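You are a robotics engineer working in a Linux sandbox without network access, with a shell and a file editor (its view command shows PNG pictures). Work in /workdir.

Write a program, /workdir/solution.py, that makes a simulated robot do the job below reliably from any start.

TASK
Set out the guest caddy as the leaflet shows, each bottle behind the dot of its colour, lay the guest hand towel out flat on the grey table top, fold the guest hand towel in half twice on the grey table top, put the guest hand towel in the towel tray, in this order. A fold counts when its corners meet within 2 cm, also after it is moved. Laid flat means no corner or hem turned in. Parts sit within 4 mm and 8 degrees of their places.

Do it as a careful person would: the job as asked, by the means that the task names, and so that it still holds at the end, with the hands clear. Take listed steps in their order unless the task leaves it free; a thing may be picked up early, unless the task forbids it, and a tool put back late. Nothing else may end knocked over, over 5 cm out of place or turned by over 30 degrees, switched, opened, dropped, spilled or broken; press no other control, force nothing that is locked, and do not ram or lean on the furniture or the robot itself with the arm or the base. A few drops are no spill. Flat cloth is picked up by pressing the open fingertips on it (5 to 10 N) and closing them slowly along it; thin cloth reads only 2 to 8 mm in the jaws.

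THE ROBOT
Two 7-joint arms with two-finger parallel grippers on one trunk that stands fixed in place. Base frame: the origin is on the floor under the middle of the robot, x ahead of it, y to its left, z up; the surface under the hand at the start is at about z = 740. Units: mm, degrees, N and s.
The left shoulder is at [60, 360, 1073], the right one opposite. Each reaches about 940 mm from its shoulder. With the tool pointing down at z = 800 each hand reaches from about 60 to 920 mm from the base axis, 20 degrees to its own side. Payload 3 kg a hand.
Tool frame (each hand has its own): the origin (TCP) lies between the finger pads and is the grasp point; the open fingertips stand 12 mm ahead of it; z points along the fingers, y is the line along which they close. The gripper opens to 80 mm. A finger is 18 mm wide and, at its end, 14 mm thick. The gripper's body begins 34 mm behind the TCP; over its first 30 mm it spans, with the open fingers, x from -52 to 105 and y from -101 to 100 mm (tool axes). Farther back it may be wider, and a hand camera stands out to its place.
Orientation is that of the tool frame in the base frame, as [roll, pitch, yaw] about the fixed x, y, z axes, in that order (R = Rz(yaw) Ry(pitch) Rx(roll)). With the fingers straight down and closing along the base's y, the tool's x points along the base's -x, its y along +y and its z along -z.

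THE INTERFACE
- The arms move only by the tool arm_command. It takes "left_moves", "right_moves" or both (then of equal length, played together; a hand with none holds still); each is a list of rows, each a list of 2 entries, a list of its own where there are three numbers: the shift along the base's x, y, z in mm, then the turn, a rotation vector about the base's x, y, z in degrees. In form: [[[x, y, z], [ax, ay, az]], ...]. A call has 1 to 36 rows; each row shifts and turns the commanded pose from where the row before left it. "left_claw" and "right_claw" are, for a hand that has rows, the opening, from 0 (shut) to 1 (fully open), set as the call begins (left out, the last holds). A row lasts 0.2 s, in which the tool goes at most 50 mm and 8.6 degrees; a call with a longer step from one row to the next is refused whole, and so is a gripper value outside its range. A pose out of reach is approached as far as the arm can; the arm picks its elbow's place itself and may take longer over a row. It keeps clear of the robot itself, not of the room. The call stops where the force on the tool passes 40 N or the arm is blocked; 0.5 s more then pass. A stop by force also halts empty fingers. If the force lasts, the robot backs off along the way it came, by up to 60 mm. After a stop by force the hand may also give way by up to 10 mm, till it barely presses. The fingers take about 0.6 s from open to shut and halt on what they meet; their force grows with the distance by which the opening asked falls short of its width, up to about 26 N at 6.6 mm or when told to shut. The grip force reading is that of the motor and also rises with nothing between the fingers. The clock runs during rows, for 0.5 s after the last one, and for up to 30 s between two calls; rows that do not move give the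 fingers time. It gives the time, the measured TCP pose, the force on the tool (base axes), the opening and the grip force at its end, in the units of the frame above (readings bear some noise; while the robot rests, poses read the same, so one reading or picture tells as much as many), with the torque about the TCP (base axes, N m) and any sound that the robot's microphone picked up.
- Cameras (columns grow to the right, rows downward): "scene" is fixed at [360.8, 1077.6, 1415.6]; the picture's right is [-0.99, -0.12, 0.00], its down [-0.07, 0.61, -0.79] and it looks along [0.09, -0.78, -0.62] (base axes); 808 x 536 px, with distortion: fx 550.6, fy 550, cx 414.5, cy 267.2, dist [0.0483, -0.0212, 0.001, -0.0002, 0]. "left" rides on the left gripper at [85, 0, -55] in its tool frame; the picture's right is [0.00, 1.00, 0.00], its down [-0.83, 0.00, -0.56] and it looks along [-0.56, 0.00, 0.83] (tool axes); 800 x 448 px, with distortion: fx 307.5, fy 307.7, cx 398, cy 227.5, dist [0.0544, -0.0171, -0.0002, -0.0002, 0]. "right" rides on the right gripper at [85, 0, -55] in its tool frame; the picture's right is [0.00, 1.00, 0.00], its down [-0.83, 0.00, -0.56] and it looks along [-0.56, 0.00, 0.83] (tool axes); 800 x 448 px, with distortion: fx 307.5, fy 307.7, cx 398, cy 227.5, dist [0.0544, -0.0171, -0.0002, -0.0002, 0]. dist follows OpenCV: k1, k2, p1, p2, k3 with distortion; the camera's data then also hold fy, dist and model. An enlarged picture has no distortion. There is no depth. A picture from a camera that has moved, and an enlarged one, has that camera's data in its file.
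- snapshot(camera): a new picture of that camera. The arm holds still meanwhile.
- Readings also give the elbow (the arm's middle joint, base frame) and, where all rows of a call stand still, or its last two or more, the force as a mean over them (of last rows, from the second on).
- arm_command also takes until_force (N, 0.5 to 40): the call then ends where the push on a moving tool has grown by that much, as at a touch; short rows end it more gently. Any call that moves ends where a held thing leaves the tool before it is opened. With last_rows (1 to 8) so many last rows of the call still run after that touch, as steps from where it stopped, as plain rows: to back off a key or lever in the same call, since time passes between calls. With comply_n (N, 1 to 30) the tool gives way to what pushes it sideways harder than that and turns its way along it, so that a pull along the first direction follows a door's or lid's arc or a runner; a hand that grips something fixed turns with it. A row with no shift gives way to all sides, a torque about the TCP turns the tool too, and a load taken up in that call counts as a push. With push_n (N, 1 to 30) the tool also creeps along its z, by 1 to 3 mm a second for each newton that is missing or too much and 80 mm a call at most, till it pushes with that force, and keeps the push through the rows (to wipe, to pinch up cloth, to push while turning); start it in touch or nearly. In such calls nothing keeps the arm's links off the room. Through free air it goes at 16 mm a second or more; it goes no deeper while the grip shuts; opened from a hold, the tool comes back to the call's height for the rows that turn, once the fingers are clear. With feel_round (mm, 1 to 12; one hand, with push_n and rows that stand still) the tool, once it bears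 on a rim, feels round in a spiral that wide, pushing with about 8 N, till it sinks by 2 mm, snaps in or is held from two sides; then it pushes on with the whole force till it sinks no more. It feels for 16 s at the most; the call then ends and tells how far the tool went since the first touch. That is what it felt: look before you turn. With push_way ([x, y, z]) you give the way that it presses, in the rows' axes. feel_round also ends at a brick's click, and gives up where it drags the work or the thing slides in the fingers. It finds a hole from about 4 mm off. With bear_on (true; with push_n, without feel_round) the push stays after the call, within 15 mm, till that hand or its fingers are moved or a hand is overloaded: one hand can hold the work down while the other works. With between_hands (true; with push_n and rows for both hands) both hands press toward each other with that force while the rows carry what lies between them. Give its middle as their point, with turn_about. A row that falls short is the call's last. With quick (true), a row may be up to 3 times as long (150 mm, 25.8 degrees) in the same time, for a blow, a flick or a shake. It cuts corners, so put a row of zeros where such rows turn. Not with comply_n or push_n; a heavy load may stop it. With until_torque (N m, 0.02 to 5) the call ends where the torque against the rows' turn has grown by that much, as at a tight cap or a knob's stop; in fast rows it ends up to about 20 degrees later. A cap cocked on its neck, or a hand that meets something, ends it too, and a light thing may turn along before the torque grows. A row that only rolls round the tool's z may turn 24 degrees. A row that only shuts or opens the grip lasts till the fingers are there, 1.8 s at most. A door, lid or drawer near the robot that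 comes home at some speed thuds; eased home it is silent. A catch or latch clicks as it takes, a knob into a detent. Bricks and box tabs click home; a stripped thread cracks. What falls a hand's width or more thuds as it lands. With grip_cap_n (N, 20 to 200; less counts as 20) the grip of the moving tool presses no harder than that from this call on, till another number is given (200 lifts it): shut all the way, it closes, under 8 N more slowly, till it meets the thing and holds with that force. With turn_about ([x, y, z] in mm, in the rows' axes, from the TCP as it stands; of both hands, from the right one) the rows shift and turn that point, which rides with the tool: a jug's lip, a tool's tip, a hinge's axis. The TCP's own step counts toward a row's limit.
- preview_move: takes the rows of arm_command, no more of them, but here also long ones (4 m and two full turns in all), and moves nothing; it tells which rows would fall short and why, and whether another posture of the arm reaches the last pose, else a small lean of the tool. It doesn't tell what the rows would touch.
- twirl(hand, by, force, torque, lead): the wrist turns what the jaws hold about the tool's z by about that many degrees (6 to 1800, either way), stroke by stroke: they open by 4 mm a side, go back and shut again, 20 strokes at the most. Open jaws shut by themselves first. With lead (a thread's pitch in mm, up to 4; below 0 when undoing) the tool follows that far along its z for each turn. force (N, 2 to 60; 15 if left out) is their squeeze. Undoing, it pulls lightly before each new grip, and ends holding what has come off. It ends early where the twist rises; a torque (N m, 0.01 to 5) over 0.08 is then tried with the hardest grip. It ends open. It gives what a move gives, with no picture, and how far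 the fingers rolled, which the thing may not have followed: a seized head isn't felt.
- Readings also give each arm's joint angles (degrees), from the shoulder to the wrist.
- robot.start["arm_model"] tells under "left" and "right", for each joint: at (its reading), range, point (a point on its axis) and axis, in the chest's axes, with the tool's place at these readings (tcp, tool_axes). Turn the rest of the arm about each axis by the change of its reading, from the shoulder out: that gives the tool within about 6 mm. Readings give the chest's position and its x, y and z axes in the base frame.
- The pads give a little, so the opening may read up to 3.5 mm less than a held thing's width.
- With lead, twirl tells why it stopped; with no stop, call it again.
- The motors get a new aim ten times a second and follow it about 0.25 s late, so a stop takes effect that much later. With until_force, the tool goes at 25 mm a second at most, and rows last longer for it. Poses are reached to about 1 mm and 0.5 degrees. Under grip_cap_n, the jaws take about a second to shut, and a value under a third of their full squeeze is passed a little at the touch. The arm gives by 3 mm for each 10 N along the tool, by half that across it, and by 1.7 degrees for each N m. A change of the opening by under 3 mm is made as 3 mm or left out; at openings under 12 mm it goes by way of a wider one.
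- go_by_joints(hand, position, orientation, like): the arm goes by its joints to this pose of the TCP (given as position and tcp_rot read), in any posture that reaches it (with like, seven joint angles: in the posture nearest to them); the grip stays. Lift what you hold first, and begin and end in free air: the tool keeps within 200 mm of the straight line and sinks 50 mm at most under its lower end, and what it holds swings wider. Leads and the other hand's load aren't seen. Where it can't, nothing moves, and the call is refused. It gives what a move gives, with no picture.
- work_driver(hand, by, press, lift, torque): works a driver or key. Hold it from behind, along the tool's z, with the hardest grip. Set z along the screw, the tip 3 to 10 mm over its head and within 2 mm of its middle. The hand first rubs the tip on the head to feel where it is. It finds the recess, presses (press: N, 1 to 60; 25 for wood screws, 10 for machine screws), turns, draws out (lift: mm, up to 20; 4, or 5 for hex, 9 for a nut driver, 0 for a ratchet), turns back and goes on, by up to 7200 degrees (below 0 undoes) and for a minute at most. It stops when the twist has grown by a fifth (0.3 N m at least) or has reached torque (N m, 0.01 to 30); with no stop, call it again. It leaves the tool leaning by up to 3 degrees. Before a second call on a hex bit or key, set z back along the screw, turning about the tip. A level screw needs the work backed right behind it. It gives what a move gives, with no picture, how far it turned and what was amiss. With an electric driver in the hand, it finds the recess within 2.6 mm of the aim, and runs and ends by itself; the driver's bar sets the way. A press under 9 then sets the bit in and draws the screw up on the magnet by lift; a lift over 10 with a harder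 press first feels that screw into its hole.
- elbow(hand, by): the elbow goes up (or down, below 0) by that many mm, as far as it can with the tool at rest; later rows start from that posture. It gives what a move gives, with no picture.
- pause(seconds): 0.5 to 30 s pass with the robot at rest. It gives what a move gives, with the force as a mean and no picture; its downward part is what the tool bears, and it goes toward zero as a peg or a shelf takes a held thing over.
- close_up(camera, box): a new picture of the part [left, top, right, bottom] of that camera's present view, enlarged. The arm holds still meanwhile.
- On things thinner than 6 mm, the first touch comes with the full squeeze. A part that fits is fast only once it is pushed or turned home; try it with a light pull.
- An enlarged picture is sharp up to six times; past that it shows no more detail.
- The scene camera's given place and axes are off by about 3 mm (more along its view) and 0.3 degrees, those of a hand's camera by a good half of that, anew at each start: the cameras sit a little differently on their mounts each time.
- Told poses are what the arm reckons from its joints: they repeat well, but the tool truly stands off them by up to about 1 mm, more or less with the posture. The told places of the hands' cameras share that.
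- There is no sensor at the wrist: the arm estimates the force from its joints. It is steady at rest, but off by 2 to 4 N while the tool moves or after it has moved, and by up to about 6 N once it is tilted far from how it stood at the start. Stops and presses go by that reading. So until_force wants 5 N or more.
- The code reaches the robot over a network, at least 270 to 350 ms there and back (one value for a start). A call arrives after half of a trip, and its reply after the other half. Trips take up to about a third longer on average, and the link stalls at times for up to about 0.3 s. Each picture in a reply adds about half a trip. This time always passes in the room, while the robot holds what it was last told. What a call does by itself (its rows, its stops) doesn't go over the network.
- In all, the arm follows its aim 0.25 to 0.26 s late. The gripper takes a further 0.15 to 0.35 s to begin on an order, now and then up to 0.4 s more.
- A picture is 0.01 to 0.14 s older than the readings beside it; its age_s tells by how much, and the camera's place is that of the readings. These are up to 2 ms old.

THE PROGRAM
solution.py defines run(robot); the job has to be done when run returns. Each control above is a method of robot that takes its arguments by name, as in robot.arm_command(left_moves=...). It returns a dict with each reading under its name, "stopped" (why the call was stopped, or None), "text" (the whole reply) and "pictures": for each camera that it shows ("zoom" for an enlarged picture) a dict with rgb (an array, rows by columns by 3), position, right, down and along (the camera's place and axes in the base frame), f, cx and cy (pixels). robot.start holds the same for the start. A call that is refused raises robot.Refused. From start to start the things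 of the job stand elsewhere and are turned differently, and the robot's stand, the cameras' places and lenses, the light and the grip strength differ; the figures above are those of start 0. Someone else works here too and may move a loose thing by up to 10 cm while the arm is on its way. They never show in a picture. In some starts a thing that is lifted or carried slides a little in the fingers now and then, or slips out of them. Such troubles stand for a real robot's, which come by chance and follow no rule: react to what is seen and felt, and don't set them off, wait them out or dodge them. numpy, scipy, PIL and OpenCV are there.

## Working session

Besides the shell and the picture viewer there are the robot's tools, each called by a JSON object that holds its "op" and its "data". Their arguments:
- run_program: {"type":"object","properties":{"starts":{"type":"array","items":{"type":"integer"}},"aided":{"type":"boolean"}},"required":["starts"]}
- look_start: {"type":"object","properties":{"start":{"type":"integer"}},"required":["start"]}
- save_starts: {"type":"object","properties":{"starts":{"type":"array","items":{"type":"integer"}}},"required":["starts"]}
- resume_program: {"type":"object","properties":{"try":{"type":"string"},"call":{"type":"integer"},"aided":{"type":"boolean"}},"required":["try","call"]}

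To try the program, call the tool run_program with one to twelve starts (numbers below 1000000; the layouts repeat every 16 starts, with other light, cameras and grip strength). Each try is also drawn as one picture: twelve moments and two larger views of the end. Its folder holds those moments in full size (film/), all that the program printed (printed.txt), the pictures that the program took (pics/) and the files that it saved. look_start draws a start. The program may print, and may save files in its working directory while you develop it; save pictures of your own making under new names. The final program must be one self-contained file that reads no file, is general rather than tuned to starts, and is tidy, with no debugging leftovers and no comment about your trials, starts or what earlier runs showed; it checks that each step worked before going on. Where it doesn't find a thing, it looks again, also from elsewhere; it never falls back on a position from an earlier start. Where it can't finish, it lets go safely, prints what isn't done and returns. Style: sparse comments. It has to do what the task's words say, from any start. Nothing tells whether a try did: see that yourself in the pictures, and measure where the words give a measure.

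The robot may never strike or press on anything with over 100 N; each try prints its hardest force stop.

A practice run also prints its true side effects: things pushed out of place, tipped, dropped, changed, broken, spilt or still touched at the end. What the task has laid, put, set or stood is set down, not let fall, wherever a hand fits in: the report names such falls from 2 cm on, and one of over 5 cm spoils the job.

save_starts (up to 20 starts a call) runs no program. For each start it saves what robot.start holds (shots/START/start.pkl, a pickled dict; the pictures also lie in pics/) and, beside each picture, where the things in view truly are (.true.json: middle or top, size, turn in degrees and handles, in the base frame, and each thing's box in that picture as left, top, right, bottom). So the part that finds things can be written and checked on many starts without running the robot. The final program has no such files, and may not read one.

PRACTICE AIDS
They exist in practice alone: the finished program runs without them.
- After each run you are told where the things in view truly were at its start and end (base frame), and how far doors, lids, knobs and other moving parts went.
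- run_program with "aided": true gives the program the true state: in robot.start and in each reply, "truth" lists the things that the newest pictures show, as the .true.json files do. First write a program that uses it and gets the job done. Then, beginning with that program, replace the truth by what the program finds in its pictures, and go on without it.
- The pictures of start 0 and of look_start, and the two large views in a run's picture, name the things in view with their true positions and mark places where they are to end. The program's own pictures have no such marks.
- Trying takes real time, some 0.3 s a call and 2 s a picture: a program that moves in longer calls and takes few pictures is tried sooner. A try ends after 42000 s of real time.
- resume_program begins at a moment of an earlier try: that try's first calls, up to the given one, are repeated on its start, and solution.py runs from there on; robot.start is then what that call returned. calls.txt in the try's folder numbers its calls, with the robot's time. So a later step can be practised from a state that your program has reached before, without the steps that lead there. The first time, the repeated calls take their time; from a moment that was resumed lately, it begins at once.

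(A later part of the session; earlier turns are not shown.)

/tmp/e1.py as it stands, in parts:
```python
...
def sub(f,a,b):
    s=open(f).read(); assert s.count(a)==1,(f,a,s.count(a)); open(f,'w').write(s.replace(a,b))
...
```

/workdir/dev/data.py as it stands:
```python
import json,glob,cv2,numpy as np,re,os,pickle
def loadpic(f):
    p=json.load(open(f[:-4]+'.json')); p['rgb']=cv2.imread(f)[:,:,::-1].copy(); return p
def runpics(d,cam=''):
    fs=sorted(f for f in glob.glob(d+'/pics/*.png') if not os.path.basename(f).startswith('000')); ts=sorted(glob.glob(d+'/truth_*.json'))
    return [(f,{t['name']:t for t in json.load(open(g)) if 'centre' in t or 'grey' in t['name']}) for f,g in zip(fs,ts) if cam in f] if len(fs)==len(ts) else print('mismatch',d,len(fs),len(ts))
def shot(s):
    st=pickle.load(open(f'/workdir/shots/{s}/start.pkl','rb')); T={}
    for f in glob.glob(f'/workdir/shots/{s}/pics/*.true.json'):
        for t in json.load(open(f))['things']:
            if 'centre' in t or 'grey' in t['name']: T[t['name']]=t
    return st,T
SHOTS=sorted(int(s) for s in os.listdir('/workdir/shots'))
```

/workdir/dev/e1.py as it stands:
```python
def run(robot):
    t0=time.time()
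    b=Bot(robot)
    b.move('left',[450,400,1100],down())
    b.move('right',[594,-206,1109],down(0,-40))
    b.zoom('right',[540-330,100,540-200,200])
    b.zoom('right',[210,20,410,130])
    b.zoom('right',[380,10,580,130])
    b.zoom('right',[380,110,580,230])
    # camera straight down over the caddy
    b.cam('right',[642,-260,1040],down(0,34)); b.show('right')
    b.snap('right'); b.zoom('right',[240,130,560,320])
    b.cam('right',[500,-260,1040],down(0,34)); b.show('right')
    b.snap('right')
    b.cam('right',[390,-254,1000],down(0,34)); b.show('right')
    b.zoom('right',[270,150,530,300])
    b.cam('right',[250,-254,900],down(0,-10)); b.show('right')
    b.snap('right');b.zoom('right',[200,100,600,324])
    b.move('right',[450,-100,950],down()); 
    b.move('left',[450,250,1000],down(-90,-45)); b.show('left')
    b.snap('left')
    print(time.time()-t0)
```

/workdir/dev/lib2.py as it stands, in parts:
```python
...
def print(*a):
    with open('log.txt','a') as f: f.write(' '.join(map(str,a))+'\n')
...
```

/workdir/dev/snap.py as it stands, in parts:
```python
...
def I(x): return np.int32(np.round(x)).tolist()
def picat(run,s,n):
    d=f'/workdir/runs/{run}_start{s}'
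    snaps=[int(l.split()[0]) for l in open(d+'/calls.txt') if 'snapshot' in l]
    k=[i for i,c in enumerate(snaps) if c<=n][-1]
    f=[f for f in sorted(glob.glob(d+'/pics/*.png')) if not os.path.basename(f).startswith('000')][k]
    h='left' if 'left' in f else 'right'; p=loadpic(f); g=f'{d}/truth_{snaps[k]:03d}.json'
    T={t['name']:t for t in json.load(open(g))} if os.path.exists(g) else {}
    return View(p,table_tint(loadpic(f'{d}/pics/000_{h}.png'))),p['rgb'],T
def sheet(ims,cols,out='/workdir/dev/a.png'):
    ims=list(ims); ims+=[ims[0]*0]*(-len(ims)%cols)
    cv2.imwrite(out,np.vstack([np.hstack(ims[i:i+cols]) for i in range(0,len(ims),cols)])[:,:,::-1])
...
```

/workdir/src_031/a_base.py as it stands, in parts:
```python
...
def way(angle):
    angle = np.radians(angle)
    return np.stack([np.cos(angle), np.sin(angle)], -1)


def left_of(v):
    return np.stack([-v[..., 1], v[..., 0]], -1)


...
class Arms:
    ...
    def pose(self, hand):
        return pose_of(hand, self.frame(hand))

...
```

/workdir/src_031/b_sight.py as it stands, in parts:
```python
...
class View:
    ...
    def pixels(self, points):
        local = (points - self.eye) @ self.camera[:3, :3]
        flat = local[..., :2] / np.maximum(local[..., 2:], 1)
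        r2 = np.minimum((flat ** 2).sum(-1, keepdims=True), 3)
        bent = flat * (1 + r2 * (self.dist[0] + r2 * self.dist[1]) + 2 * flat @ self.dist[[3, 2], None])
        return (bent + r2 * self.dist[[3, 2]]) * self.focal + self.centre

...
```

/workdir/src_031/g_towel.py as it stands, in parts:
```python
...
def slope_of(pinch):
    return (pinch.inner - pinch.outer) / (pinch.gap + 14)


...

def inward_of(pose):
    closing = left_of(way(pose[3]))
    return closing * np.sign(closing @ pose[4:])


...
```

```bash
cd /workdir; sed -n 294,460p src/g_towel.py
```

```text
        spots = sorted(spots, key=lambda spot: norm(spot - wanted) - 4 * min(outline.inside(spot), 40))
        tray = Block(self.bench.tray[:3, 3], TABLE + 35, (131, 96), heading(self.bench.tray[:, 0]))
        for rank, spot in enumerate(spots[:60]):
            in_tray = tray.beside(spot) < -40
            for hand, yaw in itertools.product(HANDS, (0, 45, 90, 135)):
                pose = tips_at(spot, TABLE + 6 + 32 * in_tray, easy_yaw(hand, spot, yaw, 180))
                pose = eased({hand: pose}, way(yaw))[hand]
                cost = strain(hand, pose) + 0.3 * norm(pose[4:]) + rank if spot[0] > self.bench.edge + 45 else math.inf
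                if cost < math.inf:
                    rated.append((cost + crowding(pose, 60, blocks), {hand: pose}))
            if rated and min(rated, key=cost_of)[0] < rank + 15:
                break
        return next((poses for cost, poses in sorted(rated, key=cost_of)[:6] if cost < math.inf and self.hover(poses)), None)

    # ---- handling

    def hover(self, poses, *later):
        """Brings the hands over these poses, if they can go on from there through the later ones."""
        for aside in (set(HANDS) - set(poses), HANDS):
            for hand in aside:
                self.bench.park(hand)
            paths = self.arms.routes(eased(raised(poses, 95)), self.bench.headroom())
            if self.arms.can_follow({hand: paths[hand] + [step[hand] for step in (poses, *later)] for hand in poses}):
                return self.arms.follow(paths, gap=80)
        return False

    def pinch(self, poses, pinch):
        arms, near = self.arms, raised(poses, 3 + 2.4 * pinch.layers)
        arms.follow(together(eased(raised(poses, 65)), *[raised(poses, 42)] * 3), gap=pinch.gap)
        arms.follow(together(near), 8, until_force=9)
        if all(arms.pose(hand)[2] < near[hand][2] + 8 for hand in poses):
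            arms.follow(together(*[raised(poses, -ARM_GIVE)] * 2), 0.8 + 0.4 * pinch.layers, grip_cap_n=20)
            self.squeeze({hand: inward_of(pose) for hand, pose in poses.items()}, pinch)
        self.misses = 0 if self.holds(poses) else self.misses + 1
        return not self.misses or self.release(poses, pinch.gap)

    def squeeze(self, inward, pinch):
        """Closes by steps, while the hands follow so that the inner fingers stay where they are."""
        gaps = (pinch.gap, 0.72 * pinch.gap, 0.46 * pinch.gap, 0)
        for wide, narrow, sink in zip(gaps, gaps[1:], (slope_of(pinch), slope_of(pinch) / 2, 0)):
            shift = (wide - max(narrow, 3 * pinch.taken)) / 4
            self.arms.command({hand: [[(shift * vec(way, -sink)).tolist(), [0, 0, 0]]] * 2 + [STILL]
                               for hand, way in inward.items()}, narrow)
        self.arms.command({hand: [[[0, 0, 5], [0, 0, 0]]] + [STILL] * 2 for hand in inward}, 0)

    def pleat(self, poses):
        """Feels down onto the cloth and pinches it."""
        self.arms.hold(poses, gap=60)
        low = {hand: moved(pose, z=TABLE + 2.5 - carry(frame_of(pose), fingers(60))[:, 2].min()) for hand, pose in poses.items()}
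        self.arms.follow(together(low), 5, until_force=6)
        self.arms.hold(poses, 4, push_n=7)
        self.arms.hold(poses, 6, gap=0, push_n=7, grip_cap_n=20)
        return self.holds(poses) or self.release(poses)

    def holds(self, hands):
        return all(1.2 < self.arms.gap(hand) < 27 for hand in hands)

    def held(self, hands):
        return {hand: self.arms.pose(hand) for hand in hands}

    def carry(self, *steps, step=25):
        paths = together(*steps)
        self.arms.follow(paths, step)
        return not self.arms.now["stopped"] and self.arms.lag(paths) < 25 and self.holds(paths)

    def release(self, hands, gap=50, shift=(0, 0)):
        rows = [STILL] * 3 + [[[*map(float, vec(shift) / 3), 0], [0, 0, 0]]] * (3 if any(shift) else 1)
        self.arms.command(dict.fromkeys(hands, rows), max(gap, *(self.arms.gap(hand) + 8 for hand in hands)))
        poses = self.held(hands)
        self.arms.follow(together(raised(poses, 25), eased(raised(poses, 100))), 20)
        return False

    def diagonal(self, hand):
        onward = unit(vec(LENGTH, 200))
        return trailing([hand], 0, self.near + (15, -100), onward, 440)

    def put_down(self):
        """After a slip, whatever is still held is trailed down toward the robot."""
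        hands = [hand for hand in HANDS if self.holds([hand])]
        if hands and self.arms.pose(hands[0])[2] > TABLE + 70:
            hand = hands[0]
            self.bench.park(OTHER[hand])
            self.carry(*[step for step in self.diagonal(hand)[4:] if step[hand][2] < self.arms.pose(hand)[2] + 30])
        self.where = self.near + (180, 0)
        return self.release(hands[:1] or HANDS)

    def draw_taut(self, half):
        """Parts the hands till the hem between them pulls; gives half their distance."""
        self.arms.follow(together(abreast(HANDS, 190, self.near + (150, 0), 280)), 2, until_force=6)
        return max(half, np.subtract(*[tips_of(self.arms.pose(hand)) for hand in HANDS])[1] / 2 - 2)

    def lay(self, poses, doubled):
        """Lifts the pinched towel till it hangs, and trails it down onto the site.
        If the hands hold it doubled, the free end is laid where they can take it next."""
        lifted = eased(raised(poses, 50))
        half = np.clip(norm(np.subtract(*map(tips_of, poses.values()))) / 2 - 8, 110, 122)
        if not self.carry(lifted, *swing(lifted, abreast(HANDS, half, self.near + (150, 0), 280)), step=35):
            return self.put_down()
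        half, spare = self.draw_taut(half), 100 * doubled
        if half > 148:
            origin, length = self.crosswise_site(), WIDTH
            steps = trailing(HANDS, min(half, 170), origin, AHEAD, WIDTH + 25)
        else:
            origin, length = self.near, LENGTH - spare
            steps = trailing(HANDS, half, origin, AHEAD, LENGTH, spare)
            self.hint = [origin + (length - 30, WIDTH / 2 * side) for side in (1, -1)], -2
        steps = [clear_of(self.bench.blocks(), step) for step in steps]
        if not (self.carry(*swing(self.held(HANDS), steps[0]), step=35) and self.carry(*steps[1:])):
            return self.put_down()
        self.where, self.hem_end = origin + (length / 2, 0), 180.0
        return self.release(HANDS, 32, -36 * AHEAD)

    def shake_out(self, outline):
        """Lets the towel hang from one hand, and trails it down."""
        poses = self.packet and outline.is_rectangle(*SHAPES[2], self.hem_end) and self.take_corner(outline)
        if not poses:
            poses = self.plain_grip(outline, outline.points[np.argmax(outline.points @ (1, self.sideways))])
            if not poses:
                raise GiveUp("the towel is out of reach")
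            if not self.pleat(poses):
                return
        (hand, pose), self.packet = *self.held(poses).items(), False
        lifted, steps = [eased({hand: moved(pose, z=z)}) for z in (60, 300)], self.diagonal(hand)
        if not (self.carry(*lifted, *swing(lifted[1], steps[0]), step=35) and self.carry(*steps[1:])):
            return self.put_down()
        self.where = self.near + (180, 0)
        self.release(poses)

    def drag(self, outline, spot, shift):
        """Draws the cloth near the spot over the table."""
        poses = self.plain_grip(outline, spot)
        if poses and self.pleat(poses):
            lifted = raised(self.held(poses), 12)
            self.carry(lifted, eased({hand: moved(pose, shift) for hand, pose in lifted.items()}), step=15)
            self.release(poses, 70)
        return poses is not None

    def draw_in(self, outline, first, second):
        """Draws a hem that can't be pinched to where both hands have room at it."""
        blocks, ends, shifts = self.bench.blocks(), np.array([first.at, second.at]), lattice((-160, 160), (-160, 160), step=20)
        places, body = ends + shifts[:, None], outline.points[::10] + 0.7 * shifts[:, None]
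        room, clear = (np.min([block.beside(points) for block in blocks], (0, 2)) for points in (places, body))
        outside = places - places.clip((max(self.bench.edge + 50, 385), -270), (700, 270))
        cost = (norm(shifts, axis=1) + 3 * norm(outside, axis=2).sum(1) + 4 * (70 - room).clip(0) + 4 * (10 - clear).clip(0)
                + 8 * (self.bench.edge + 15 - body[..., 0].min(1)).clip(0))
        shift = shifts[np.argmin(cost + 1000 * (norm(shifts, axis=1) < 35))]
        self.hint = ends + shift, -2.5
        return self.drag(outline, ends.mean(0) + 65 * left_of(unit(second.at - first.at)), shift + 30 * unit(shift))

    def draw_aside(self):
        """Draws the towel away from the caddy, and off the parts that it covers."""
        outline, middle = self.look(), self.bench.caddy[:2, 3]
        nearest = outline.points[norm(outline.points - middle, axis=1).argmin()]
        away = unit(unit(outline.middle - nearest) + (0, 1))
        self.drag(outline, nearest + 95 * unit(outline.middle - nearest), 130 * away)

    def spread(self, outline):
        """One round toward a flat towel: it is laid by the likeliest hem."""
        (spots, weight), self.hint = self.hint, ([], 0)

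        def doubt(hem):
            return hem[0] + weight * all(any(norm(end.at - spot) < 75 for spot in spots) for end in hem[1:])

        pinch, hems = deeper(SINGLE, self.misses), sorted(outline.hems(), key=doubt)[:8]
        if outline.is_rectangle(*SHAPES[1]) and self.peels < 2:
            pinch, hems = TOP_LAYER._replace(outer=TOP_LAYER.outer + 1 + 2 * self.peels), [(0, *outline.end_corners(self.hem_end))]
            self.peels += 1
```

```bash
cd /workdir; cat dev/w8.py; cat dev/w0.py; cat dev/lt.sh; cat dev/lays.py; cat /tmp/e1.py | head -20
```

```text
def state(T):
    C=tw()[T.order]; X=way(T.hem_end); N=np.array([X,T.sideways*left_of(X)])
    return [I([*(N@(c-C[0])[:2]),c[2]-740]) for c in C[1:]],spreadof(C[:,:2])
_in=Towel.inspect
def inspect(T,o):
    r=_in(T,o); tray=T.in_tray(o.middle)
    if hasattr(T,'order'): log(SPY.n,SPY.t,'INSP','tray' if tray else 'table',r and I(r[2]@r[1]),*state(T),sides(o,T.hem_end),*(['low',I(r[2]@(r[0]+r[1]-T.lowest)),I(T.lowest-tw()[T.order[0],:2])] if r and not tray and T.lowest is not None else []))
    return r
Towel.inspect=inspect
_sq=Towel.square_up
def square_up(T,o):
    r=_sq(T,o); log(SPY.n,SPY.t,'TRAY' if T.in_tray(o.middle) else 'ERR2',r<20,round(r,1) if r<99 else None,*state(T),'redone',T.redone); return r
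Towel.square_up=square_up
_ff=Towel.first_fold
def first_fold(T,o):
    C=tw(); i=np.argsort(C[:,0]); B,A=(sorted(j,key=lambda k:-C[k,1]*T.sideways) for j in(i[:2],i[2:])); T.order=[A[0],B[0],B[1],A[1]]
    r=_ff(T,o); C=tw()[T.order]; f=vec(1,T.sideways,1)
    log(SPY.n,SPY.t,'ERR1',r,I((C[1]-C[0])*f),I((C[2]-C[3])*f),round(T.apart[0],1)); return r
Towel.first_fold=first_fold
_lk=Towel.look
def look(T,layers=1):
    if SPY.t>LIMIT: raise GiveUp('time')
    o=_lk(T,layers); twlog(f'look a{o.area:.2f} {sides(o,T.hem_end)}'); return o
Towel.look=look
_lay=Towel.lay
def lay(T,p,d): log('   lay short' if d else '   lay sure'); return _lay(T,p,d)
Towel.lay=lay
LIMIT=950
_dj=do_job
def do_job(*a):
    try: _dj(*a); log(SPY.n,SPY.t,'DONE',a[1])
    except Exception:
        import traceback; log('CRASH',traceback.format_exc()[-500:]); raise
_run=run
@guarded
def run(robot):
    trace_towel(); trace(Caddy,'set_out',args=False); trace(Caddy,'put_in'); trace(Caddy,'look_over'); trace(Caddy,'still_home'); trace(Caddy,'lower',args=False); trace(Towel,'crosswise_site')
    trace(Caddy,'is_home',lambda s,p,v:f'{tr(p.name)} seat{s.seat(p)[:2,3]}')
    _run(robot)
import random
rnd=random.SystemRandom()
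def tw():
    t=SPY.truth.get('guest hand towel'); return np.array(t['own_corners'],float) if t else np.zeros((4,3))
def twlog(tag):
    t=SPY.truth.get('guest hand towel')
    log(SPY.n,SPY.t,tag,*((np.int32(t['own_corners']).tolist(),t['lies_open'],t['top_z']) if t else ()))
def jaw(A,h): return [np.int32(carry(np.linalg.inv(A.frame(h)),x).round()).tolist() for x in tw() if norm(x-A.frame(h)[:3,3])<55 and x[2]>765]
def who(c,C):
    d=norm(C[:,:2]-c.at,axis=1); return int(d.argmin()) if d.min()<14 else '-'
def heights(A,h,inw):
    F=A.frame(h); g=A.gap(h); t=carry(F,[(0,g/2+3,12),(0,-g/2-3,12)]); t=t[np.argsort(-t[:,:2]@inw)]; return (t[:,2]-740).round(1).tolist()
def I(x): return np.int32(np.round(x)).tolist()
NOTE={}
def trace_towel():
    trace(Towel,'choose_site',lambda s:f'{s.near} {s.far} {s.sideways} edge {s.bench.edge:.0f}')
    trace(Towel,'pinch',lambda s,p,g:f'L{g.layers}/{g.taken} d{g.depth} gap{[NOTE.pop("gap"+h,None) for h in p]} {[NOTE.pop(h,None) for h in p]} pitch{[I(p[h][4:]@way(p[h][3])) for h in p]} at{[I(p[h][:2]) for h in p]}',False)
    trace(Towel,'pleat',lambda s,p:f'{[s.arms.gap(h) for h in p]} {[I(s.arms.pose(h)) for h in p]}',False)
    for n in ('put_down','drag','shake_out','scatter','transfer','draw_aside'): trace(Towel,n,args=False)
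    trace(Towel,'draw_taut')
    fq=Towel.squeeze
    def squeeze(s,inward,pinch):
        for h in inward: NOTE[h]=heights(s.arms,h,inward[h]),I(s.arms.now[h+'_contact_force'][2])
        fq(s,inward,pinch)
        for h in inward: NOTE['gap'+h]=s.arms.gap(h)
    Towel.squeeze=squeeze
    f=Towel.sight
    def sight(s,c,o,l,w):
        r=f(s,c,o,l,w); C=tw()
        if w==25 or not r: log(SPY.n,' sight',w,r and [I(r[h]-c[h]) for h in r],'jaw',[jaw(s.arms,h) for h in HANDS],[s.arms.gap(h) for h in HANDS])
        return r
    Towel.sight=sight
    g=Towel.spread
    def spread(s,o):
        log('   hems',' '.join(f'{who(a,tw())}{who(b,tw())}:{d:.1f}' for d,a,b in o.hems()[:4])); return g(s,o)
    Towel.spread=spread
    fg=Towel.gauge
    def gauge(s,hand,target,normals,layers):
        r=fg(s,hand,target,normals,layers); C=tw(); C=C[norm(C[:,:2]-target,axis=1)<70]; C=C[np.argsort(C[:,2])]
        log(SPY.n,' gauge',hand[0],layers,r and (I(r[0]),I(r[1])),'truth low..top',[I(normals@(c[:2]-target))+[int(c[2]-740)] for c in C]); return r
    Towel.gauge=gauge
def sides(o,a=0):
    q=o.quad(a); return q is not None and I(norm(q-np.roll(q,1,0),axis=1))
def loose(b):
    b.rest=[Block(t['centre'],t['foot_top_z'][1],vec(t['size'][:2])/2,t['yaw']) for n,t in SPY.truth.items() if n in NAMES.values() and 'brush' not in n or n=='toothbrush rest']
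def flat(T,rounds=6):
    for k in range(rounds+1):
        o=T.look(); twlog(f'look a{o.area:.2f} {sides(o)}')
        if o.is_rectangle(*SHAPES[0]): return o
        if k<rounds: T.spread(o)
def spreadof(C): return I(max(norm(a-b) for a in C for b in C))
def trayerr(b):
    t=SPY.truth.get('towel tray')
    return t and b.tray is not None and (I(b.tray[:2,3]-t['centre'][:2]),I(wrap(heading(b.tray[:,0])-t['yaw']-90,0,180)))
#!/bin/bash
# lt.sh RUN STARTS... : condensed towel logs
r=$1; shift
for s in "$@"; do echo "== $s"; sed 's/\.0\b//g; s/  */ /g; s/, /,/g; s/; the commanded.*//; s/-> None//; s/Pinch(layers=1,//; s/\],\[/|/g; s/\[\[/[/g; s/\]\]/]/g; s/stopped in row//; s/out of reach,approached as far as the arm can//' runs/${r}_start$s/log.txt | grep -v "${X:-^zzz}" | cut -c1-${W:-170}; done
import glob,re,sys
for r in sys.argv[1:]:
    for f in sorted(glob.glob(f'/workdir/runs/{r}_start*/log.txt')):
        out=[];last=None;pin=None;kind=''
        for l in open(f):
            if 'pinch ->' in l:
                m=re.search(r'pinch -> (\w+)\s+L(\d)/(\d) d(\d+) gap\[(.*?)\]',l)
                if m: pin=m
                if m and m[1]=='False': out.append('miss'+m[2]+m[3])
                elif m and m[2]+m[3] in('21','41'): out.append(('P' if m[2]=='2' else 'c')+m[5].replace(' ',''))
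            if 'lay s' in l: kind='S' if 'sure' in l else 's'
            for k,t in(('drag ->','drag'),('shake_out','shake'),('put_down','PUT'),('DONE','DONE'),('CRASH','CRASH'),('its limit','FORCE')):
                if k in l: out.append(t)
            m=re.search(r'(ERR1|ERR2|TRAY) (\w+)',l)
            if m: out.append({'ERR1':'F1','ERR2':'F2','TRAY':'TR'}[m[1]]+('+' if m[2] in('1','True') else '-'))
            if 'draw_taut' in l: last=l.split('->')[-1].strip()[:3]
            m=re.search(r' look a([\d.]+)',l)
            if m and last: out.append(f"[{kind}{pin[5].replace(' ','') if pin[2]=='1' else ''} {last}>{m[1][1:] if m[1]<'1' else '1.0'}]"); last=None
        print(f.split('start')[1][:-8],' '.join(out))
import re
def sub(f,a,b):
    s=open(f).read(); assert s.count(a)==1,(f,a,s.count(a)); open(f,'w').write(s.replace(a,b))
g='/workdir/src/g_towel.py'
sub(g,"TOP_CORNER = Pinch(4, 1, 44, 50, 17.9, 17.5, 20, 40)","TOP_CORNER = Pinch(4, 1, 44, 50, 18.4, 19.6, 20, 40)")
sub(g,'''        along = way(heading(corner.inward) - sense * corner.angle / 2)
        at = corner.at + along * np.clip(pinch.depth / math.tan(math.radians(min(corner.angle, 90))), 0, 16)
        found = []
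        for pitch in range(-36, 37, 6):
            pose = pinching(hand, at, along, sense * left_of(along), pinch, pitch)
            cost = strain(hand, pose) + 0.3 * abs(pitch) if tips_of(pose)[0] > self.bench.edge + 8 else math.inf
            if cost < math.inf and (crowded := crowding(moved(pose, z=2), pinch.gap, blocks)) < 15:
                found.append((cost + crowded, pose))
        return found
''','''        hem, found = heading(corner.inward) - sense * corner.angle / 2, []
        side = pinch.from_side + np.clip(pinch.depth / math.tan(math.radians(min(corner.angle, 90))), 0, 16)
        for skew, pitch in itertools.product((0, -14, 16, -26, 32), range(-36, 37, 6)):
            if pitch == -36 and found and min(map(cost_of, found)) < 15 + abs(skew):
                break
            along = way(hem - sense * skew)
```

```bash
cd /workdir; python - <<'E'
exec(open('/tmp/e1.py').read().split("g='/workdir")[0])
g='/workdir/src/g_towel.py'
sub(g,'''def inward_of(pose):
    closing = left_of(way(pose[3]))
    return closing * np.sign(closing @ pose[4:])
''','''def inward_of(pose, pinch):
    closing = left_of(way(pose[3]))
    return closing * np.sign(closing @ pose[4:] * slope_of(pinch))
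''')
sub(g,"inward_of(pose) for hand","inward_of(pose, pinch) for hand")
E
grep -n "inward_of" src/*.py dev/w*.py | head; python dev/lays.py 031; X="gauge\|sight\|hems\|is_home\|lower" W=200 dev/lt.sh 031 138
```

```text
src/g_towel.py:95:def inward_of(pose, pinch):
src/g_towel.py:326:            self.squeeze({hand: inward_of(pose, pinch) for hand, pose in poses.items()}, pinch)
128 drag [S4.7,4.7 129>.99] F1+ c3.1 F2+ TR+ DONE
130 [S4.8,5.2 124>.99] F1+ c6.0 c4.8 c5.2 F2- shake [S3.6,4.4 110>.58] [S4.8,4.8 128>1.0] F1- CRASH
131 [S4.3,4.7 127>1.0] F1+ c5.0 c4.7 F2+ c4.7 c4.3 TR+ DONE
132 drag miss11 [s4.8,7.8 110>.32] [S4.2,3.1 145>.85] [s6.2,4.2 187>.90] [S3.4,4.8 124>.99] F1- P6.2,5.6 [S 126>.99] F1- P6.2,5.3 [S 125>1.0] F1- P2.5,4.8 CRASH
133 drag [S3.1,3.6 115>.75] [S4.8,4.8 128>1.0] F1+ P5.0,5.0 PUT [S 125>.53] drag drag CRASH
135 [S4.6,5.0 125>.99] F1- P5.6,5.0 [S 125>.92] [S4.3,4.6 129>1.0] F1- P8.2,5.0 P6.3,5.0 [s5.0,6.6 134>.29] [s4.6,5.9 135>.60] [S5.0,4.6 129>1.0] F1+ CRASH
136 drag [S4.6,4.3 127>.96] F1- P4.6,3.1 [S 127>.94] [S3.4,4.0 118>.68] CRASH
138 [S4.5,5.1 121>.97] F1- P4.5,4.2 [S 127>.99] F1- P7.5,5.4 P6.6,15.0 shake [S5.4,4.5 118>.49] CRASH
139 [S4.8,4.8 128>.99] F1- P4.6,3.9 [S 126>.98] [S4.8,4.5 129>1.0] F1+ miss22 c3.7 F2+ CRASH
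141 [S5.0,4.3 187>.61] [S4.3,3.6 123>.79] [S2.9,4.3 135>1.0] F1- P5.0,6.8 P7.2,6.5 shake CRASH
142 [S3.7,5.1 131>1.0] F1+ c6.5 c6.1 c4.8 F2- shake CRASH
143 drag CRASH
== 138
33 59.9 put_in green bottle -> True [0.68,0.64,0.69,0.64,0.68] cpu2
55 96.5 put_in yellow bottle -> True [0.7,0.69,0.62,0.7,0.59] 
 STOP 74 133.3  9 (right hand): the force on the tool changed by as much as was asked
78 139.1 put_in pink bottle -> True [0.7,0.64,0.74,0.68,0.54] cpu3
 STOP 102 181  9 (right hand): the force on the tool changed by as much as was asked
106 186.1 put_in beaker -> True [0.65,0.6,0.35,0.41,0.14] cpu4
138 251.9 put_in toothbrush -> True [0.64,0.86,0,0.28,0.68] 
 STOP 160 294.9  2 (right hand): the force on the tool changed by as much as was asked
164 300.3 put_in soap dish -> True [0.58,0.63,0.67,0.65,0.62] 
189 340.8 put_in soap -> True [0.78,0.6,0.47,0.47,0.17] cpu2
189 340.8 set_out -> [] [0.76,0.72,0.74,0.74,0.74] cpu23
189 340.8 choose_site  [420.8 0. ] [620.8 0. ] 1 edge 386 cpu4
191 348.8 look a0.29 [181,186,201,234] [592,-81,743|677,-26,743|666,76,743|423,66,747] 0.29 811
200 371.6 pinch -> True L1/1 d34 gap[4.5,5.1] [([3.9,1.5],4),([7.3,4.8],1)] pitch[0,24] at[638,74|439,64] 
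 lay sure
 STOP 202 379.4  10 (right hand): the force on the tool changed by as much as was asked
202 379.4 draw_taut 110.00 -> 121.20 
209 405.6 look a0.97 [406,292,404,297] [812,-154,743|822,141,743|417,141,743|409,-143,749] 0.99 751
220 428.4 pinch -> True L1/1 d34 gap[4.5,3.9] [([4,1.8],3),([4.2,1.7],4)] pitch[0,0] at[427,126|420,-130] 
232 445 scatter -> 28.48 
232 445 ERR1 0 [-2,16,8] [22,24,1] 28.5
235 454.6 look a0.52 [218,303,210,304] [605,-143,743|617,151,743|615,167,751|627,-119,744] 0.53 759
244 475.3 pinch -> True L2/1 d48 gap[4.5,4.2] [([8.6,8],3),([9.7,9.5],4)] pitch[0,6] at[608,-106|598,142] 
 lay sure
 STOP 246 481.5  10 (right hand): the force on the tool changed by as much as was asked
246 481.5 draw_taut 115.53 -> 127.67 
253 510.5 look a0.99 [410,290,415,297] [810,-164,743|829,133,743|418,152,743|396,-136,750] 1 750
264 531.4 pinch -> True L1/1 d34 gap[3.6,4.2] [([4.3,1.9],3),([4.6,2.3],2)] pitch[0,6] at[428,136|408,-122] 
276 548 scatter -> 24.83 
276 548 ERR1 0 [-6,15,4] [12,23,0] 24.8
279 557.7 look a0.51 [200,313,211,304] [603,-152,743|626,145,743|620,160,747|615,-129,743] 0.52 765
288 577.8 pinch -> True L2/1 d48 gap[7.5,5.4] [([8.6,8.2],0),([9.1,8.7],2)] pitch[0,0] at[592,-123|604,134] 
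293 595.8 look a0.50 [189,316,204,305] [645,-155,743|666,131,743|658,157,749|661,-125,744] 0.5 763
302 616.2 pinch -> True L2/1 d48 gap[6.6,15] [([10.3,8.1],1),([10.4,8.4],3)] pitch[0,0] at[628,-127|639,131] 
307 629.3 look a0.49 [185,319,196,304] [683,-157,743|712,128,743|698,153,748|694,-129,749] 0.5 766
 STOP 312 646.8  20 (left hand): the force on the tool changed by as much as was asked
314 653.1 pleat -> True [10.8] [649,115,760,0,0,0] 
321 675.2 shake_out  
324 685.8 look a0.37 False [713,-49,744|511,-139,754|517,-134,757|595,-58,743] 0.37 790
 STOP 331 704.9  3 (right hand): the held thing left the tool
333 707.8 pinch -> True L1/1 d34 gap[5.4,4.5] [([9.6,6.9],8),([4.4,2.1],5)] pitch[24,-6] at[471,-133|687,-46] 
 lay sure
 STOP 335 714.7  8 (right hand): the force on the tool changed by as much as was asked
335 714.7 draw_taut 110.00 -> 118.02 
346 745.1 look a0.49 False [427,142,743|401,-91,749|392,-83,743|647,-148,743] 0.48 792
 STOP 353 763  3 (left hand): the held thing left the tool
355 765.9 pinch -> True L1/1 d34 gap[4.8,5.4] [([4.4,2.2],4),([5.1,3],4)] pitch[0,12] at[631,-131|572,85] 
 lay sure
 STOP 357 772.1  9 (right hand): the force on the tool changed by as much as was asked
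357 772.1 draw_taut 110.00 -> 118.91 
CRASH put_away() else ["its corners meeting within 2 cm"]
 ~~~~~~~~~~~~~~^^
 File "solution.py",line 2174,in put_away
 folds = self.advance(folds)
 File "solution.py",line 2160,in advance
 outline = self.look(2 ** folds)
 File "solution.py",line 2360,in look
 o=_lk(T,layers); twlog(f'look a{o.area:.2f} {sides(o,T.hem_end)}'); return o
 File "solution.py",line 1650,in look
 raise GiveUp("the towel isn't found")
<run_path>.GiveUp: the towel isn't found
```

```bash
cd /workdir; for r in 029 030 031; do for d in runs/${r}_start*; do echo "== $d"; grep -h -B6 "ERR1" $d/log.txt | grep "pinch\|sight 25\|ERR1" | sed 's/\.0\b//g; s/  */ /g; s/, /,/g' | cut -c1-190; done; done | grep -v "^==" | tail -130
```

```text
140 347.3 ERR1 (7,16) 0 [-23,17,3] [2,24,5]
173 439.4 pinch -> True L1/1 d34 gap[4.8,4.1] [([4.8,2.2],2),([4.1,1.8],2)] pitch[6,-6] at[[390,428],[372,174]] 
179 sight 25 [[0,0],[1,1]] jaw [[[12,-2,7]],[[17,0,-6]]] [4.4,3.4]
185 456.1 ERR1 (7,16) 0 [-4,14,3] [16,24,2]
304 791 pinch -> True L1/1 d34 gap[3.1,3.1] [([4.5,2.1],2),([4.2,1.8],1)] pitch[6,-6] at[[372,419],[378,159]] 
310 sight 25 [[-1,-1],[1,0]] jaw [[[11,-1,-1]],[[13,0,-10]]] [3.1,3.1]
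316 807.9 ERR1 (7,16) 1 [-5,2,9] [-6,14,5]
40 99.1 pinch -> True L1/1 d34 gap[4.8,3.7] [([4.3,1.7],7),([4.2,1.9],6)] pitch[0,0] at[[434,192],[439,-65]] 
46 sight 25 [[0,0],[0,1]] jaw [[[14,-1,13]],[[12,2,11]]] [4.4,3.7]
52 115.5 ERR1 (7,16) 1 [2,6,9] [3,16,19]
205 438.6 pinch -> True L1/1 d34 gap[4.4,3.7] [([3.7,1.4],6),([4.2,1.8],6)] pitch[0,0] at[[455,203],[457,-59]] 
211 sight 25 [[1,-1],[-1,0]] jaw [[[18,0,12]],[[9,1,-7]]] [4.4,3.4]
217 455.2 ERR1 (4,14) 1 [-2,4,9] [3,10,13]
41 105 pinch -> True L1/1 d34 gap[4.6,4.8] [([3.3,1.3],5),([3.5,1.3],4)] pitch[0,0] at[[392,214],[398,-44]] 
47 sight 25 [[1,0],[0,0]] jaw [[[11,0,4]],[[12,1,12]]] [4.3,4.8]
53 122.3 ERR1 (4,14) 1 [-3,9,5] [-4,16,16]
44 118.8 pinch -> True L1/1 d34 gap[3.4,3.9] [([4.1,1.7],4),([4,1.6],6)] pitch[0,0] at[[405,339],[407,81]] 
50 sight 25 [[1,1],[1,3]] jaw [[[13,0,-4]],[[22,0,7]]] [2.9,3.7]
56 136.4 ERR1 (4,14) 1 [-11,2,8] [-5,8,7]
290 703.5 pinch -> True L1/1 d34 gap[4.4,3.2] [([4,1.6],7),([4.3,1.6],4)] pitch[0,0] at[[429,344],[424,82]] 
296 sight 25 [[-1,1],[1,2]] jaw [[[13,-1,-9]],[[12,0,13]]] [3.2,3.1]
302 720.8 ERR1 (7,16) 0 [-8,10,4] [-17,14,30]
52 139.1 pinch -> True L1/1 d34 gap[4.6,4.8] [([3.9,1.4],8),([4.9,2.5],6)] pitch[6,-6] at[[375,422],[372,161]] 
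58 sight 25 [[0,1],[0,1]] jaw [[[14,1,11]],[[16,2,15]]] [4.5,4.8]
65 157 ERR1 1 [1,10,8] [14,18,16]
38 99.1 pinch -> True L1/1 d34 gap[5,4.6] [([4.2,1.8],4),([3.6,1.2],6)] pitch[0,0] at[[438,194],[441,-61]] 
44 sight 25 [[0,0],[0,0]] jaw [[[16,-2,12]],[[4,1,10]]] [4.6,4.6]
50 115.8 ERR1 0 [2,12,8] [10,20,20]
85 215 pinch -> True L1/1 d34 gap[4.6,4.6] [([4,1.8],4),([4.3,2.3],2)] pitch[0,6] at[[425,201],[392,-55]] 
91 sight 25 [[1,-1],[-1,0]] jaw [[[15,-2,12]],[[15,1,11]]] [4.6,4.6]
97 231.2 ERR1 0 [-1,14,7] [16,19,16]
132 322.1 pinch -> True L1/1 d34 gap[4.6,4.6] [([4.1,1.9],5),([4.2,1.8],4)] pitch[0,6] at[[421,200],[392,-57]] 
138 sight 25 [[2,-1],[-1,0]] jaw [[[15,-1,12]],[[16,0,10]]] [4.6,4.6]
144 338.7 ERR1 0 [-1,14,8] [22,19,15]
180 437.6 pinch -> True L1/1 d34 gap[4.6,5] [([4.3,2],4),([4,1.5],4)] pitch[0,6] at[[434,194],[405,-62]] 
186 sight 25 [[1,-1],[-2,0]] jaw [[[15,0,13]],[[15,1,11]]] [4.6,4.6]
192 454.7 ERR1 0 [-2,14,9] [-2,16,18]
227 540.9 pinch -> True L1/1 d34 gap[4.6,4.6] [([4.4,2],4),([4.1,1.9],5)] pitch[0,6] at[[409,197],[402,-61]] 
233 sight 25 [[1,0],[0,0]] jaw [[[15,-1,13]],[[13,0,11]]] [4.6,4.6]
239 557.2 ERR1 1 [-1,10,12] [8,16,14]
76 211.8 pinch -> True L1/1 d34 gap[8.1,4.5] [([6.2,3.8],6),([6.4,4],4)] pitch[-18,18] at[[322,207],[339,-56]] 
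82 sight 25 [[0,-1],[0,-1]] jaw [[[13,-4,3]],[[13,1,10]]] [8.1,4.5]
88 227.4 ERR1 1 [0,9,4] [-5,15,19]
41 110.4 pinch -> True L1/1 d34 gap[4.7,3.4] [([3.9,1.6],2),([4.2,2],4)] pitch[0,0] at[[420,349],[419,87]] 
47 sight 25 [[0,1],[0,0]] jaw [[[13,-1,-3]],[[15,0,-3]]] [3.1,3.4]
53 126.5 ERR1 1 [-2,10,8] [8,9,5]
44 115.8 pinch -> True L1/1 d34 gap[3.5,4.9] [([3.8,1.2],5),([4.2,1.8],2)] pitch[0,0] at[[398,151],[401,-104]] 
50 sight 25 [[2,-2],[-1,-1]] jaw [[[16,1,-4]],[[16,3,12]]] [3.1,4.5]
56 132.3 ERR1 1 [-4,8,10] [7,11,13]
185 450.9 pinch -> True L1/1 d34 gap[4.2,4.2] [([4.1,1.7],4),([4.2,1.6],5)] pitch[0,0] at[[436,163],[431,-94]] 
191 sight 25 [[2,-1],[0,0]] jaw [[[13,0,12]],[[17,1,7]]] [4.2,4.2]
197 468.5 ERR1 0 [-8,14,13] [16,21,3]
41 108 pinch -> True L1/1 d34 gap[3.6,4.5] [([3.8,1.6],5),([4,1.6],5)] pitch[0,0] at[[360,249],[356,-5]] 
47 sight 25 [[3,-3],[-2,0]] jaw [[[14,-1,3]],[[18,0,14]]] [3.3,4.5]
53 125.2 ERR1 0 [-51,17,27] [-48,23,12]
178 456.3 pinch -> True L1/1 d34 gap[3.9,3.6] [([7.2,4.7],4),([7.2,5.1],6)] pitch[-24,24] at[[343,246],[343,-13]] 
184 sight 25 [[7,7],[9,7]] jaw [[[16,-1,4]],[[16,0,-7]]] [3.3,3.3]
190 472.7 ERR1 1 [-9,6,6] [-4,15,0]
38 100.3 pinch -> True L1/1 d34 gap[4.8,4.8] [([4.1,1.7],3),([4.2,1.8],6)] pitch[0,0] at[[376,164],[378,-92]] 
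44 sight 25 [[0,0],[-1,0]] jaw [[[10,0,12]],[[15,1,13]]] [4.6,4.8]
50 117.4 ERR1 1 [2,12,7] [7,16,17]
195 475.6 pinch -> True L1/1 d34 gap[4.4,4.1] [([3.8,1.4],4),([4.1,1.4],6)] pitch[0,0] at[[387,172],[393,-90]] 
201 sight 25 [[0,0],[-1,1]] jaw [[[7,0,12]],[[13,0,-4]]] [4.1,3.2]
208 494.7 ERR1 0 [-3,9,12] [34,30,-7]
39 99.6 pinch -> True L1/1 d34 gap[4.8,4.8] [([4.2,1.7],4),([3.8,1.3],7)] pitch[0,0] at[[434,168],[433,-88]] 
45 sight 25 [[1,-1],[1,0]] jaw [[[18,-1,13]],[[11,1,10]]] [4.4,4.8]
51 116.4 ERR1 1 [2,14,5] [4,17,14]
158 459.6 pinch -> True L1/1 d34 gap[3.4,3.1] [([4,1.6],4),([4.7,2.4],6)] pitch[0,0] at[[384,105],[384,-160]] 
164 sight 25 [[1,0],[0,1]] jaw [[[22,0,-4]],[[8,1,-4]]] [3.1,2.8]
170 476 ERR1 0 [-2,15,7] [11,21,3]
230 626.5 pinch -> True L1/1 d34 gap[3.9,3.6] [([4.3,1.9],4),([3.7,1.5],6)] pitch[0,0] at[[381,114],[378,-149]] 
236 sight 25 [[1,0],[-1,0]] jaw [[[20,1,-3]],[[8,0,-12]]] [3.6,3.1]
242 643 ERR1 1 [-3,12,7] [13,15,2]
44 117.8 pinch -> True L1/1 d34 gap[3.4,5] [([3.6,1],6),([4.2,1.8],8)] pitch[0,0] at[[354,304],[350,51]] 
50 sight 25 [[2,-1],[-2,0]] jaw [[[9,0,7]],[[14,3,11]]] [3,3.7]
56 134.7 ERR1 1 [-2,13,6] [6,21,15]
324 667.5 pinch -> True L1/1 d34 gap[4.7,4.7] [([4.2,1.8],3),([3.8,1.6],2)] pitch[0,0] at[[380,372],[364,116]] 
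330 sight 25 [[2,-2],[-2,0]] jaw [[[13,-1,12]],[[15,1,12]]] [4.7,4.7]
336 683.5 ERR1 1 [-1,13,10] [10,15,13] 17.7
296 575.6 pinch -> True L1/1 d34 gap[4.4,4.4] [([4.2,2.1],6),([4.1,1.7],5)] pitch[0,6] at[[362,107],[386,-147]] 
302 sight 25 [[2,-2],[0,-1]] jaw [[[13,1,0]],[[8,1,-9]]] [4.4,4.4]
308 592.1 ERR1 1 [1,8,3] [0,15,6] 17
459 975.6 pinch -> True L1/1 d34 gap[4.4,4.4] [([4.4,2],6),([3.7,1.5],2)] pitch[0,0] at[[391,122],[392,-136]] 
465 sight 25 [[0,-3],[-1,-2]] jaw [[[13,-1,12]],[[10,0,-3]]] [4.4,4.4]
471 992.5 ERR1 0 [-58,14,10] [-58,28,22] 67
313 627.1 pinch -> True L1/1 d34 gap[4.7,4.7] [([3.8,1.2],4),([4.4,1.7],5)] pitch[0,0] at[[416,347],[418,86]] 
319 sight 25 [[0,-1],[-1,-1]] jaw [[[11,0,-4]],[[22,12,3]]] [3.2,4.3]
325 643.6 ERR1 1 [-3,4,7] [4,10,13] 16
315 681.8 pinch -> True L1/1 d34 gap[3.9,4.5] [([4,1.7],5),([5,2.6],5)] pitch[0,6] at[[408,137],[428,-116]] 
321 sight 25 [[2,-1],[-1,-1]] jaw [[[12,-1,9]],[[12,1,3]]] [3.6,4.2]
327 699.4 ERR1 0 [-1,15,12] [21,21,4] 27
359 784.9 pinch -> True L1/1 d34 gap[3.1,4.5] [([4.2,1.8],1),([5.1,2.5],4)] pitch[0,6] at[[428,150],[414,-105]] 
365 sight 25 [[2,-3],[-2,0]] jaw [[[15,0,-7]],[[11,1,-2]]] [3.1,4.5]
371 802 ERR1 0 [3,12,8] [22,20,5] 34.1
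403 887.1 pinch -> True L1/1 d34 gap[3.1,4.5] [([3.7,1.1],4),([4.4,2.1],4)] pitch[0,0] at[[426,149],[411,-108]] 
409 sight 25 [[2,-2],[-2,0]] jaw [[[11,-1,8]],[[8,0,-3]]] [3.1,4.5]
415 904.1 ERR1 0 [-14,11,12] [25,45,1] inf
333 720.1 pinch -> True L1/1 d34 gap[4.2,3.1] [([3.9,1.5],6),([4.1,1.6],3)] pitch[0,0] at[[432,-97],[432,-361]] 
339 sight 25 [[-2,0],[2,2]] jaw [[[14,0,-8]],[[9,1,-2]]] [3.4,3.1]
345 737 ERR1 1 [-13,7,6] [3,11,4] 16.3
250 468.2 pinch -> True L1/1 d34 gap[4,4.6] [([4.1,1.8],3),([4.3,2.1],6)] pitch[0,0] at[[367,226],[373,-31]] 
256 sight 25 [[3,-3],[-2,0]] jaw [[[15,-1,6]],[[15,1,10]]] [3.3,4.6]
262 484.7 ERR1 0 [-43,16,32] [-59,24,16] 49.7
315 635.8 pinch -> True L1/1 d34 gap[3.6,3] [([4.8,2.6],5),([5.3,2.9],4)] pitch[-6,12] at[[357,225],[358,-33]] 
321 sight 25 [[1,-1],[0,0]] jaw [[[10,0,-3]],[[16,0,10]]] [3.3,3]
327 652.9 ERR1 0 [-6,9,4] [28,35,2] 39
424 916.3 pinch -> True L1/1 d34 gap[3.3,4.3] [([3.6,1],7),([4,1.7],6)] pitch[0,0] at[[362,233],[356,-27]] 
430 sight 25 [[1,-2],[-1,1]] jaw [[[15,0,-2]],[[10,0,-11]]] [3,3.3]
436 933.7 ERR1 1 [-4,10,5] [6,15,6] 15.6
424 813.5 pinch -> True L1/1 d34 gap[4.8,4.8] [([3.9,1.6],6),([4.4,2],4)] pitch[0,0] at[[340,131],[348,-124]] 
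430 sight 25 [[2,0],[0,1]] jaw [[[18,-1,11]],[[12,1,15]]] [4.6,4.6]
436 831.2 ERR1 0 [1,9,9] [17,20,15] 23.6
220 428.4 pinch -> True L1/1 d34 gap[4.5,3.9] [([4,1.8],3),([4.2,1.7],4)] pitch[0,0] at[[427,126],[420,-130]] 
226 sight 25 [[1,-1],[0,1]] jaw [[[12,-1,13]],[[3,-2,-16]]] [4.5,3.9]
232 445 ERR1 0 [-2,16,8] [22,24,1] 28.5
264 531.4 pinch -> True L1/1 d34 gap[3.6,4.2] [([4.3,1.9],3),([4.6,2.3],2)] pitch[0,6] at[[428,136],[408,-122]] 
270 sight 25 [[2,0],[0,1]] jaw [[[10,0,4]],[[6,0,-4]]] [3.6,4.2]
276 548 ERR1 0 [-6,15,4] [12,23,0] 24.8
273 509.8 pinch -> True L1/1 d34 gap[4.7,4.8] [([4.3,1.9],4),([4.3,2.1],4)] pitch[0,0] at[[385,78],[385,-181]] 
279 sight 25 [[1,-2],[-1,0]] jaw [[[14,-1,13]],[[18,1,11]]] [4.7,4.7]
285 526.9 ERR1 0 [1,12,8] [23,19,11] 25.6
336 672 pinch -> True L1/1 d34 gap[5.2,5] [([3.7,1.5],6),([3.7,1.3],7)] pitch[0,0] at[[372,86],[367,-176]] 
342 sight 25 [[1,-2],[-2,0]] jaw [[[12,-1,-6]],[[16,1,12]]] [3.4,4.8]
349 691.2 ERR1 1 [-2,10,5] [10,15,9] 14.1
309 757.4 pinch -> True L1/1 d34 gap[4,4.3] [([5.5,3.3],2),([4.8,2.4],4)] pitch[-12,6] at[[225,156],[217,-101]] 
315 sight 25 [[3,-3],[-3,0]] jaw [[[13,0,-2]],[[12,0,2]]] [2.9,4.3]
321 774 ERR1 0 [-2,8,5] [18,17,5] 25.5
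345 693.8 pinch -> True L1/1 d34 gap[3.7,4.1] [([4,1.6],3),([3.7,1.5],6)] pitch[0,0] at[[385,365],[388,100]] 
351 sight 25 [[1,-1],[-1,-1]] jaw [[[11,-1,-4]],[[6,0,-11]]] [3.1,4.1]
357 710.4 ERR1 1 [-1,8,9] [9,12,5] 12.6
```

```bash
cd /workdir; cat dev/snap.py; ls runs/031_start138 runs/031_start138/pics | head -80; sed -n 218,236p runs/031_start138/calls.txt | cut -c1-200
```

```text
import sys; sys.path.insert(0,'/workdir/dev')
from data import *
for f in sorted(glob.glob('/workdir/src/*.py')): exec(compile(open(f).read(),f,'exec'))
np.set_printoptions(suppress=True,precision=0,linewidth=200)
def I(x): return np.int32(np.round(x)).tolist()
def picat(run,s,n):
    d=f'/workdir/runs/{run}_start{s}'
    snaps=[int(l.split()[0]) for l in open(d+'/calls.txt') if 'snapshot' in l]
    k=[i for i,c in enumerate(snaps) if c<=n][-1]
    f=[f for f in sorted(glob.glob(d+'/pics/*.png')) if not os.path.basename(f).startswith('000')][k]
    h='left' if 'left' in f else 'right'; p=loadpic(f); g=f'{d}/truth_{snaps[k]:03d}.json'
    T={t['name']:t for t in json.load(open(g))} if os.path.exists(g) else {}
    return View(p,table_tint(loadpic(f'{d}/pics/000_{h}.png'))),p['rgb'],T
def sheet(ims,cols,out='/workdir/dev/a.png'):
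    ims=list(ims); ims+=[ims[0]*0]*(-len(ims)%cols)
    cv2.imwrite(out,np.vstack([np.hstack(ims[i:i+cols]) for i in range(0,len(ims),cols)])[:,:,::-1])
def patch(v,rgb,xyz,r,size,marks=(),text=''):
    c=v.pixels(vec(xyz)); k=size/2/r; M=np.float32([[k,0,size/2-k*c[0]],[0,k,size/2-k*c[1]]]); im=cv2.warpAffine(rgb,M,(size,size),flags=cv2.INTER_CUBIC)
    for m,col in zip(marks,[(255,0,0),(255,255,0),(0,255,0),(0,255,255),(255,255,255),(0,0,0)]): cv2.circle(im,tuple(I(M@vec(v.pixels(vec(m)),1))),3,col,-1)
    cv2.putText(im,text,(3,14),0,.45,(255,0,0),1); return im
runs/031_start138:
calls.txt
film
film.png
log.txt
pics
printed.txt
solution.py
truth_004.json
truth_006.json
truth_007.json
truth_010.json
truth_019.json
truth_024.json
truth_033.json
truth_035.json
truth_038.json
truth_044.json
truth_049.json
truth_055.json
truth_057.json
truth_060.json
truth_069.json
truth_072.json
truth_078.json
truth_080.json
truth_083.json
truth_092.json
truth_097.json
truth_106.json
truth_108.json
truth_111.json
truth_118.json
truth_122.json
truth_127.json
truth_138.json
truth_140.json
truth_143.json
truth_152.json
truth_157.json
truth_164.json
truth_166.json
truth_169.json
truth_178.json
truth_183.json
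truth_189.json
truth_191.json
truth_209.json
truth_212.json
truth_213.json
truth_222.json
truth_223.json
truth_225.json
truth_226.json
truth_231.json
truth_232.json
truth_235.json
truth_253.json
truth_256.json
truth_257.json
truth_266.json
truth_267.json
truth_269.json
truth_270.json
truth_275.json
truth_276.json
truth_279.json
truth_293.json
truth_307.json
truth_324.json
truth_344.json
truth_346.json
truth_365.json
truth_367.json
truth_369.json
truth_373.json
truth_376.json

runs/031_start138/pics:
000_left.json
218 425.4 s arm_command
219 426.9 s arm_command
220 428.4 s arm_command
221 432.5 s arm_command
222 432.9 s snapshot
223 433.4 s snapshot
224 436.1 s arm_command
225 436.5 s snapshot
226 437.1 s snapshot
227 439.2 s arm_command
228 441.4 s arm_command
229 443.5 s arm_command
230 445.0 s arm_command
231 445.3 s snapshot
232 445.9 s snapshot
233 450.9 s arm_command
234 454.6 s arm_command
235 454.9 s snapshot
236 455.7 s preview_move
```

```bash
cd /workdir/dev; cat > f1.py <<'E'
from snap import *
import re
ims=[]
for run,s,n in [('031',138,232),('031',139,285),('031',132,327),('031',131,308)]:
    for k in (n-9,n-6,n):
        v,rgb,T=picat(run,s,k)
        C=np.array(T['guest hand towel']['own_corners'],float) if 'guest hand towel' in T else None
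        im=rgb.copy()
        if C is not None:
            for c in C: cv2.circle(im,tuple(I(v.pixels(c))),3,(255,0,0),-1)
            print(s,k,I(C))
        ims.append(cv2.resize(im,(600,336)))
sheet(ims,3)
E
python f1.py
```

```text
138 223 [[604, -143, 743], [616, 151, 743], [441, 151, 913], [437, -117, 943]]
138 226 [[604, -143, 743], [616, 151, 743], [547, 161, 800], [535, -110, 828]]
138 232 [[605, -143, 743], [617, 151, 743], [615, 167, 751], [627, -119, 744]]
139 276 [[550, -196, 743], [562, 98, 743], [394, 102, 915], [384, -187, 916]]
139 279 [[550, -196, 743], [562, 98, 743], [495, 110, 800], [475, -180, 801]]
139 285 [[550, -196, 743], [564, 97, 743], [565, 109, 751], [573, -177, 754]]
132 318 [[434, -111, 923], [445, 164, 917], [628, 161, 743], [611, -133, 743]]
132 321 [[538, -109, 808], [562, 168, 803], [628, 161, 743], [611, -133, 743]]
132 327 [[630, -115, 747], [626, 174, 755], [627, 159, 743], [609, -136, 743]]
131 299 [[466, 32, 743], [560, 66, 743], [583, 159, 743], [339, 221, 748]]
131 302 [[821, 366, 743], [818, 69, 743], [405, 68, 746], [407, 358, 753]]
131 308 [[821, 366, 743], [818, 69, 743], [405, 68, 746], [407, 358, 753]]
```

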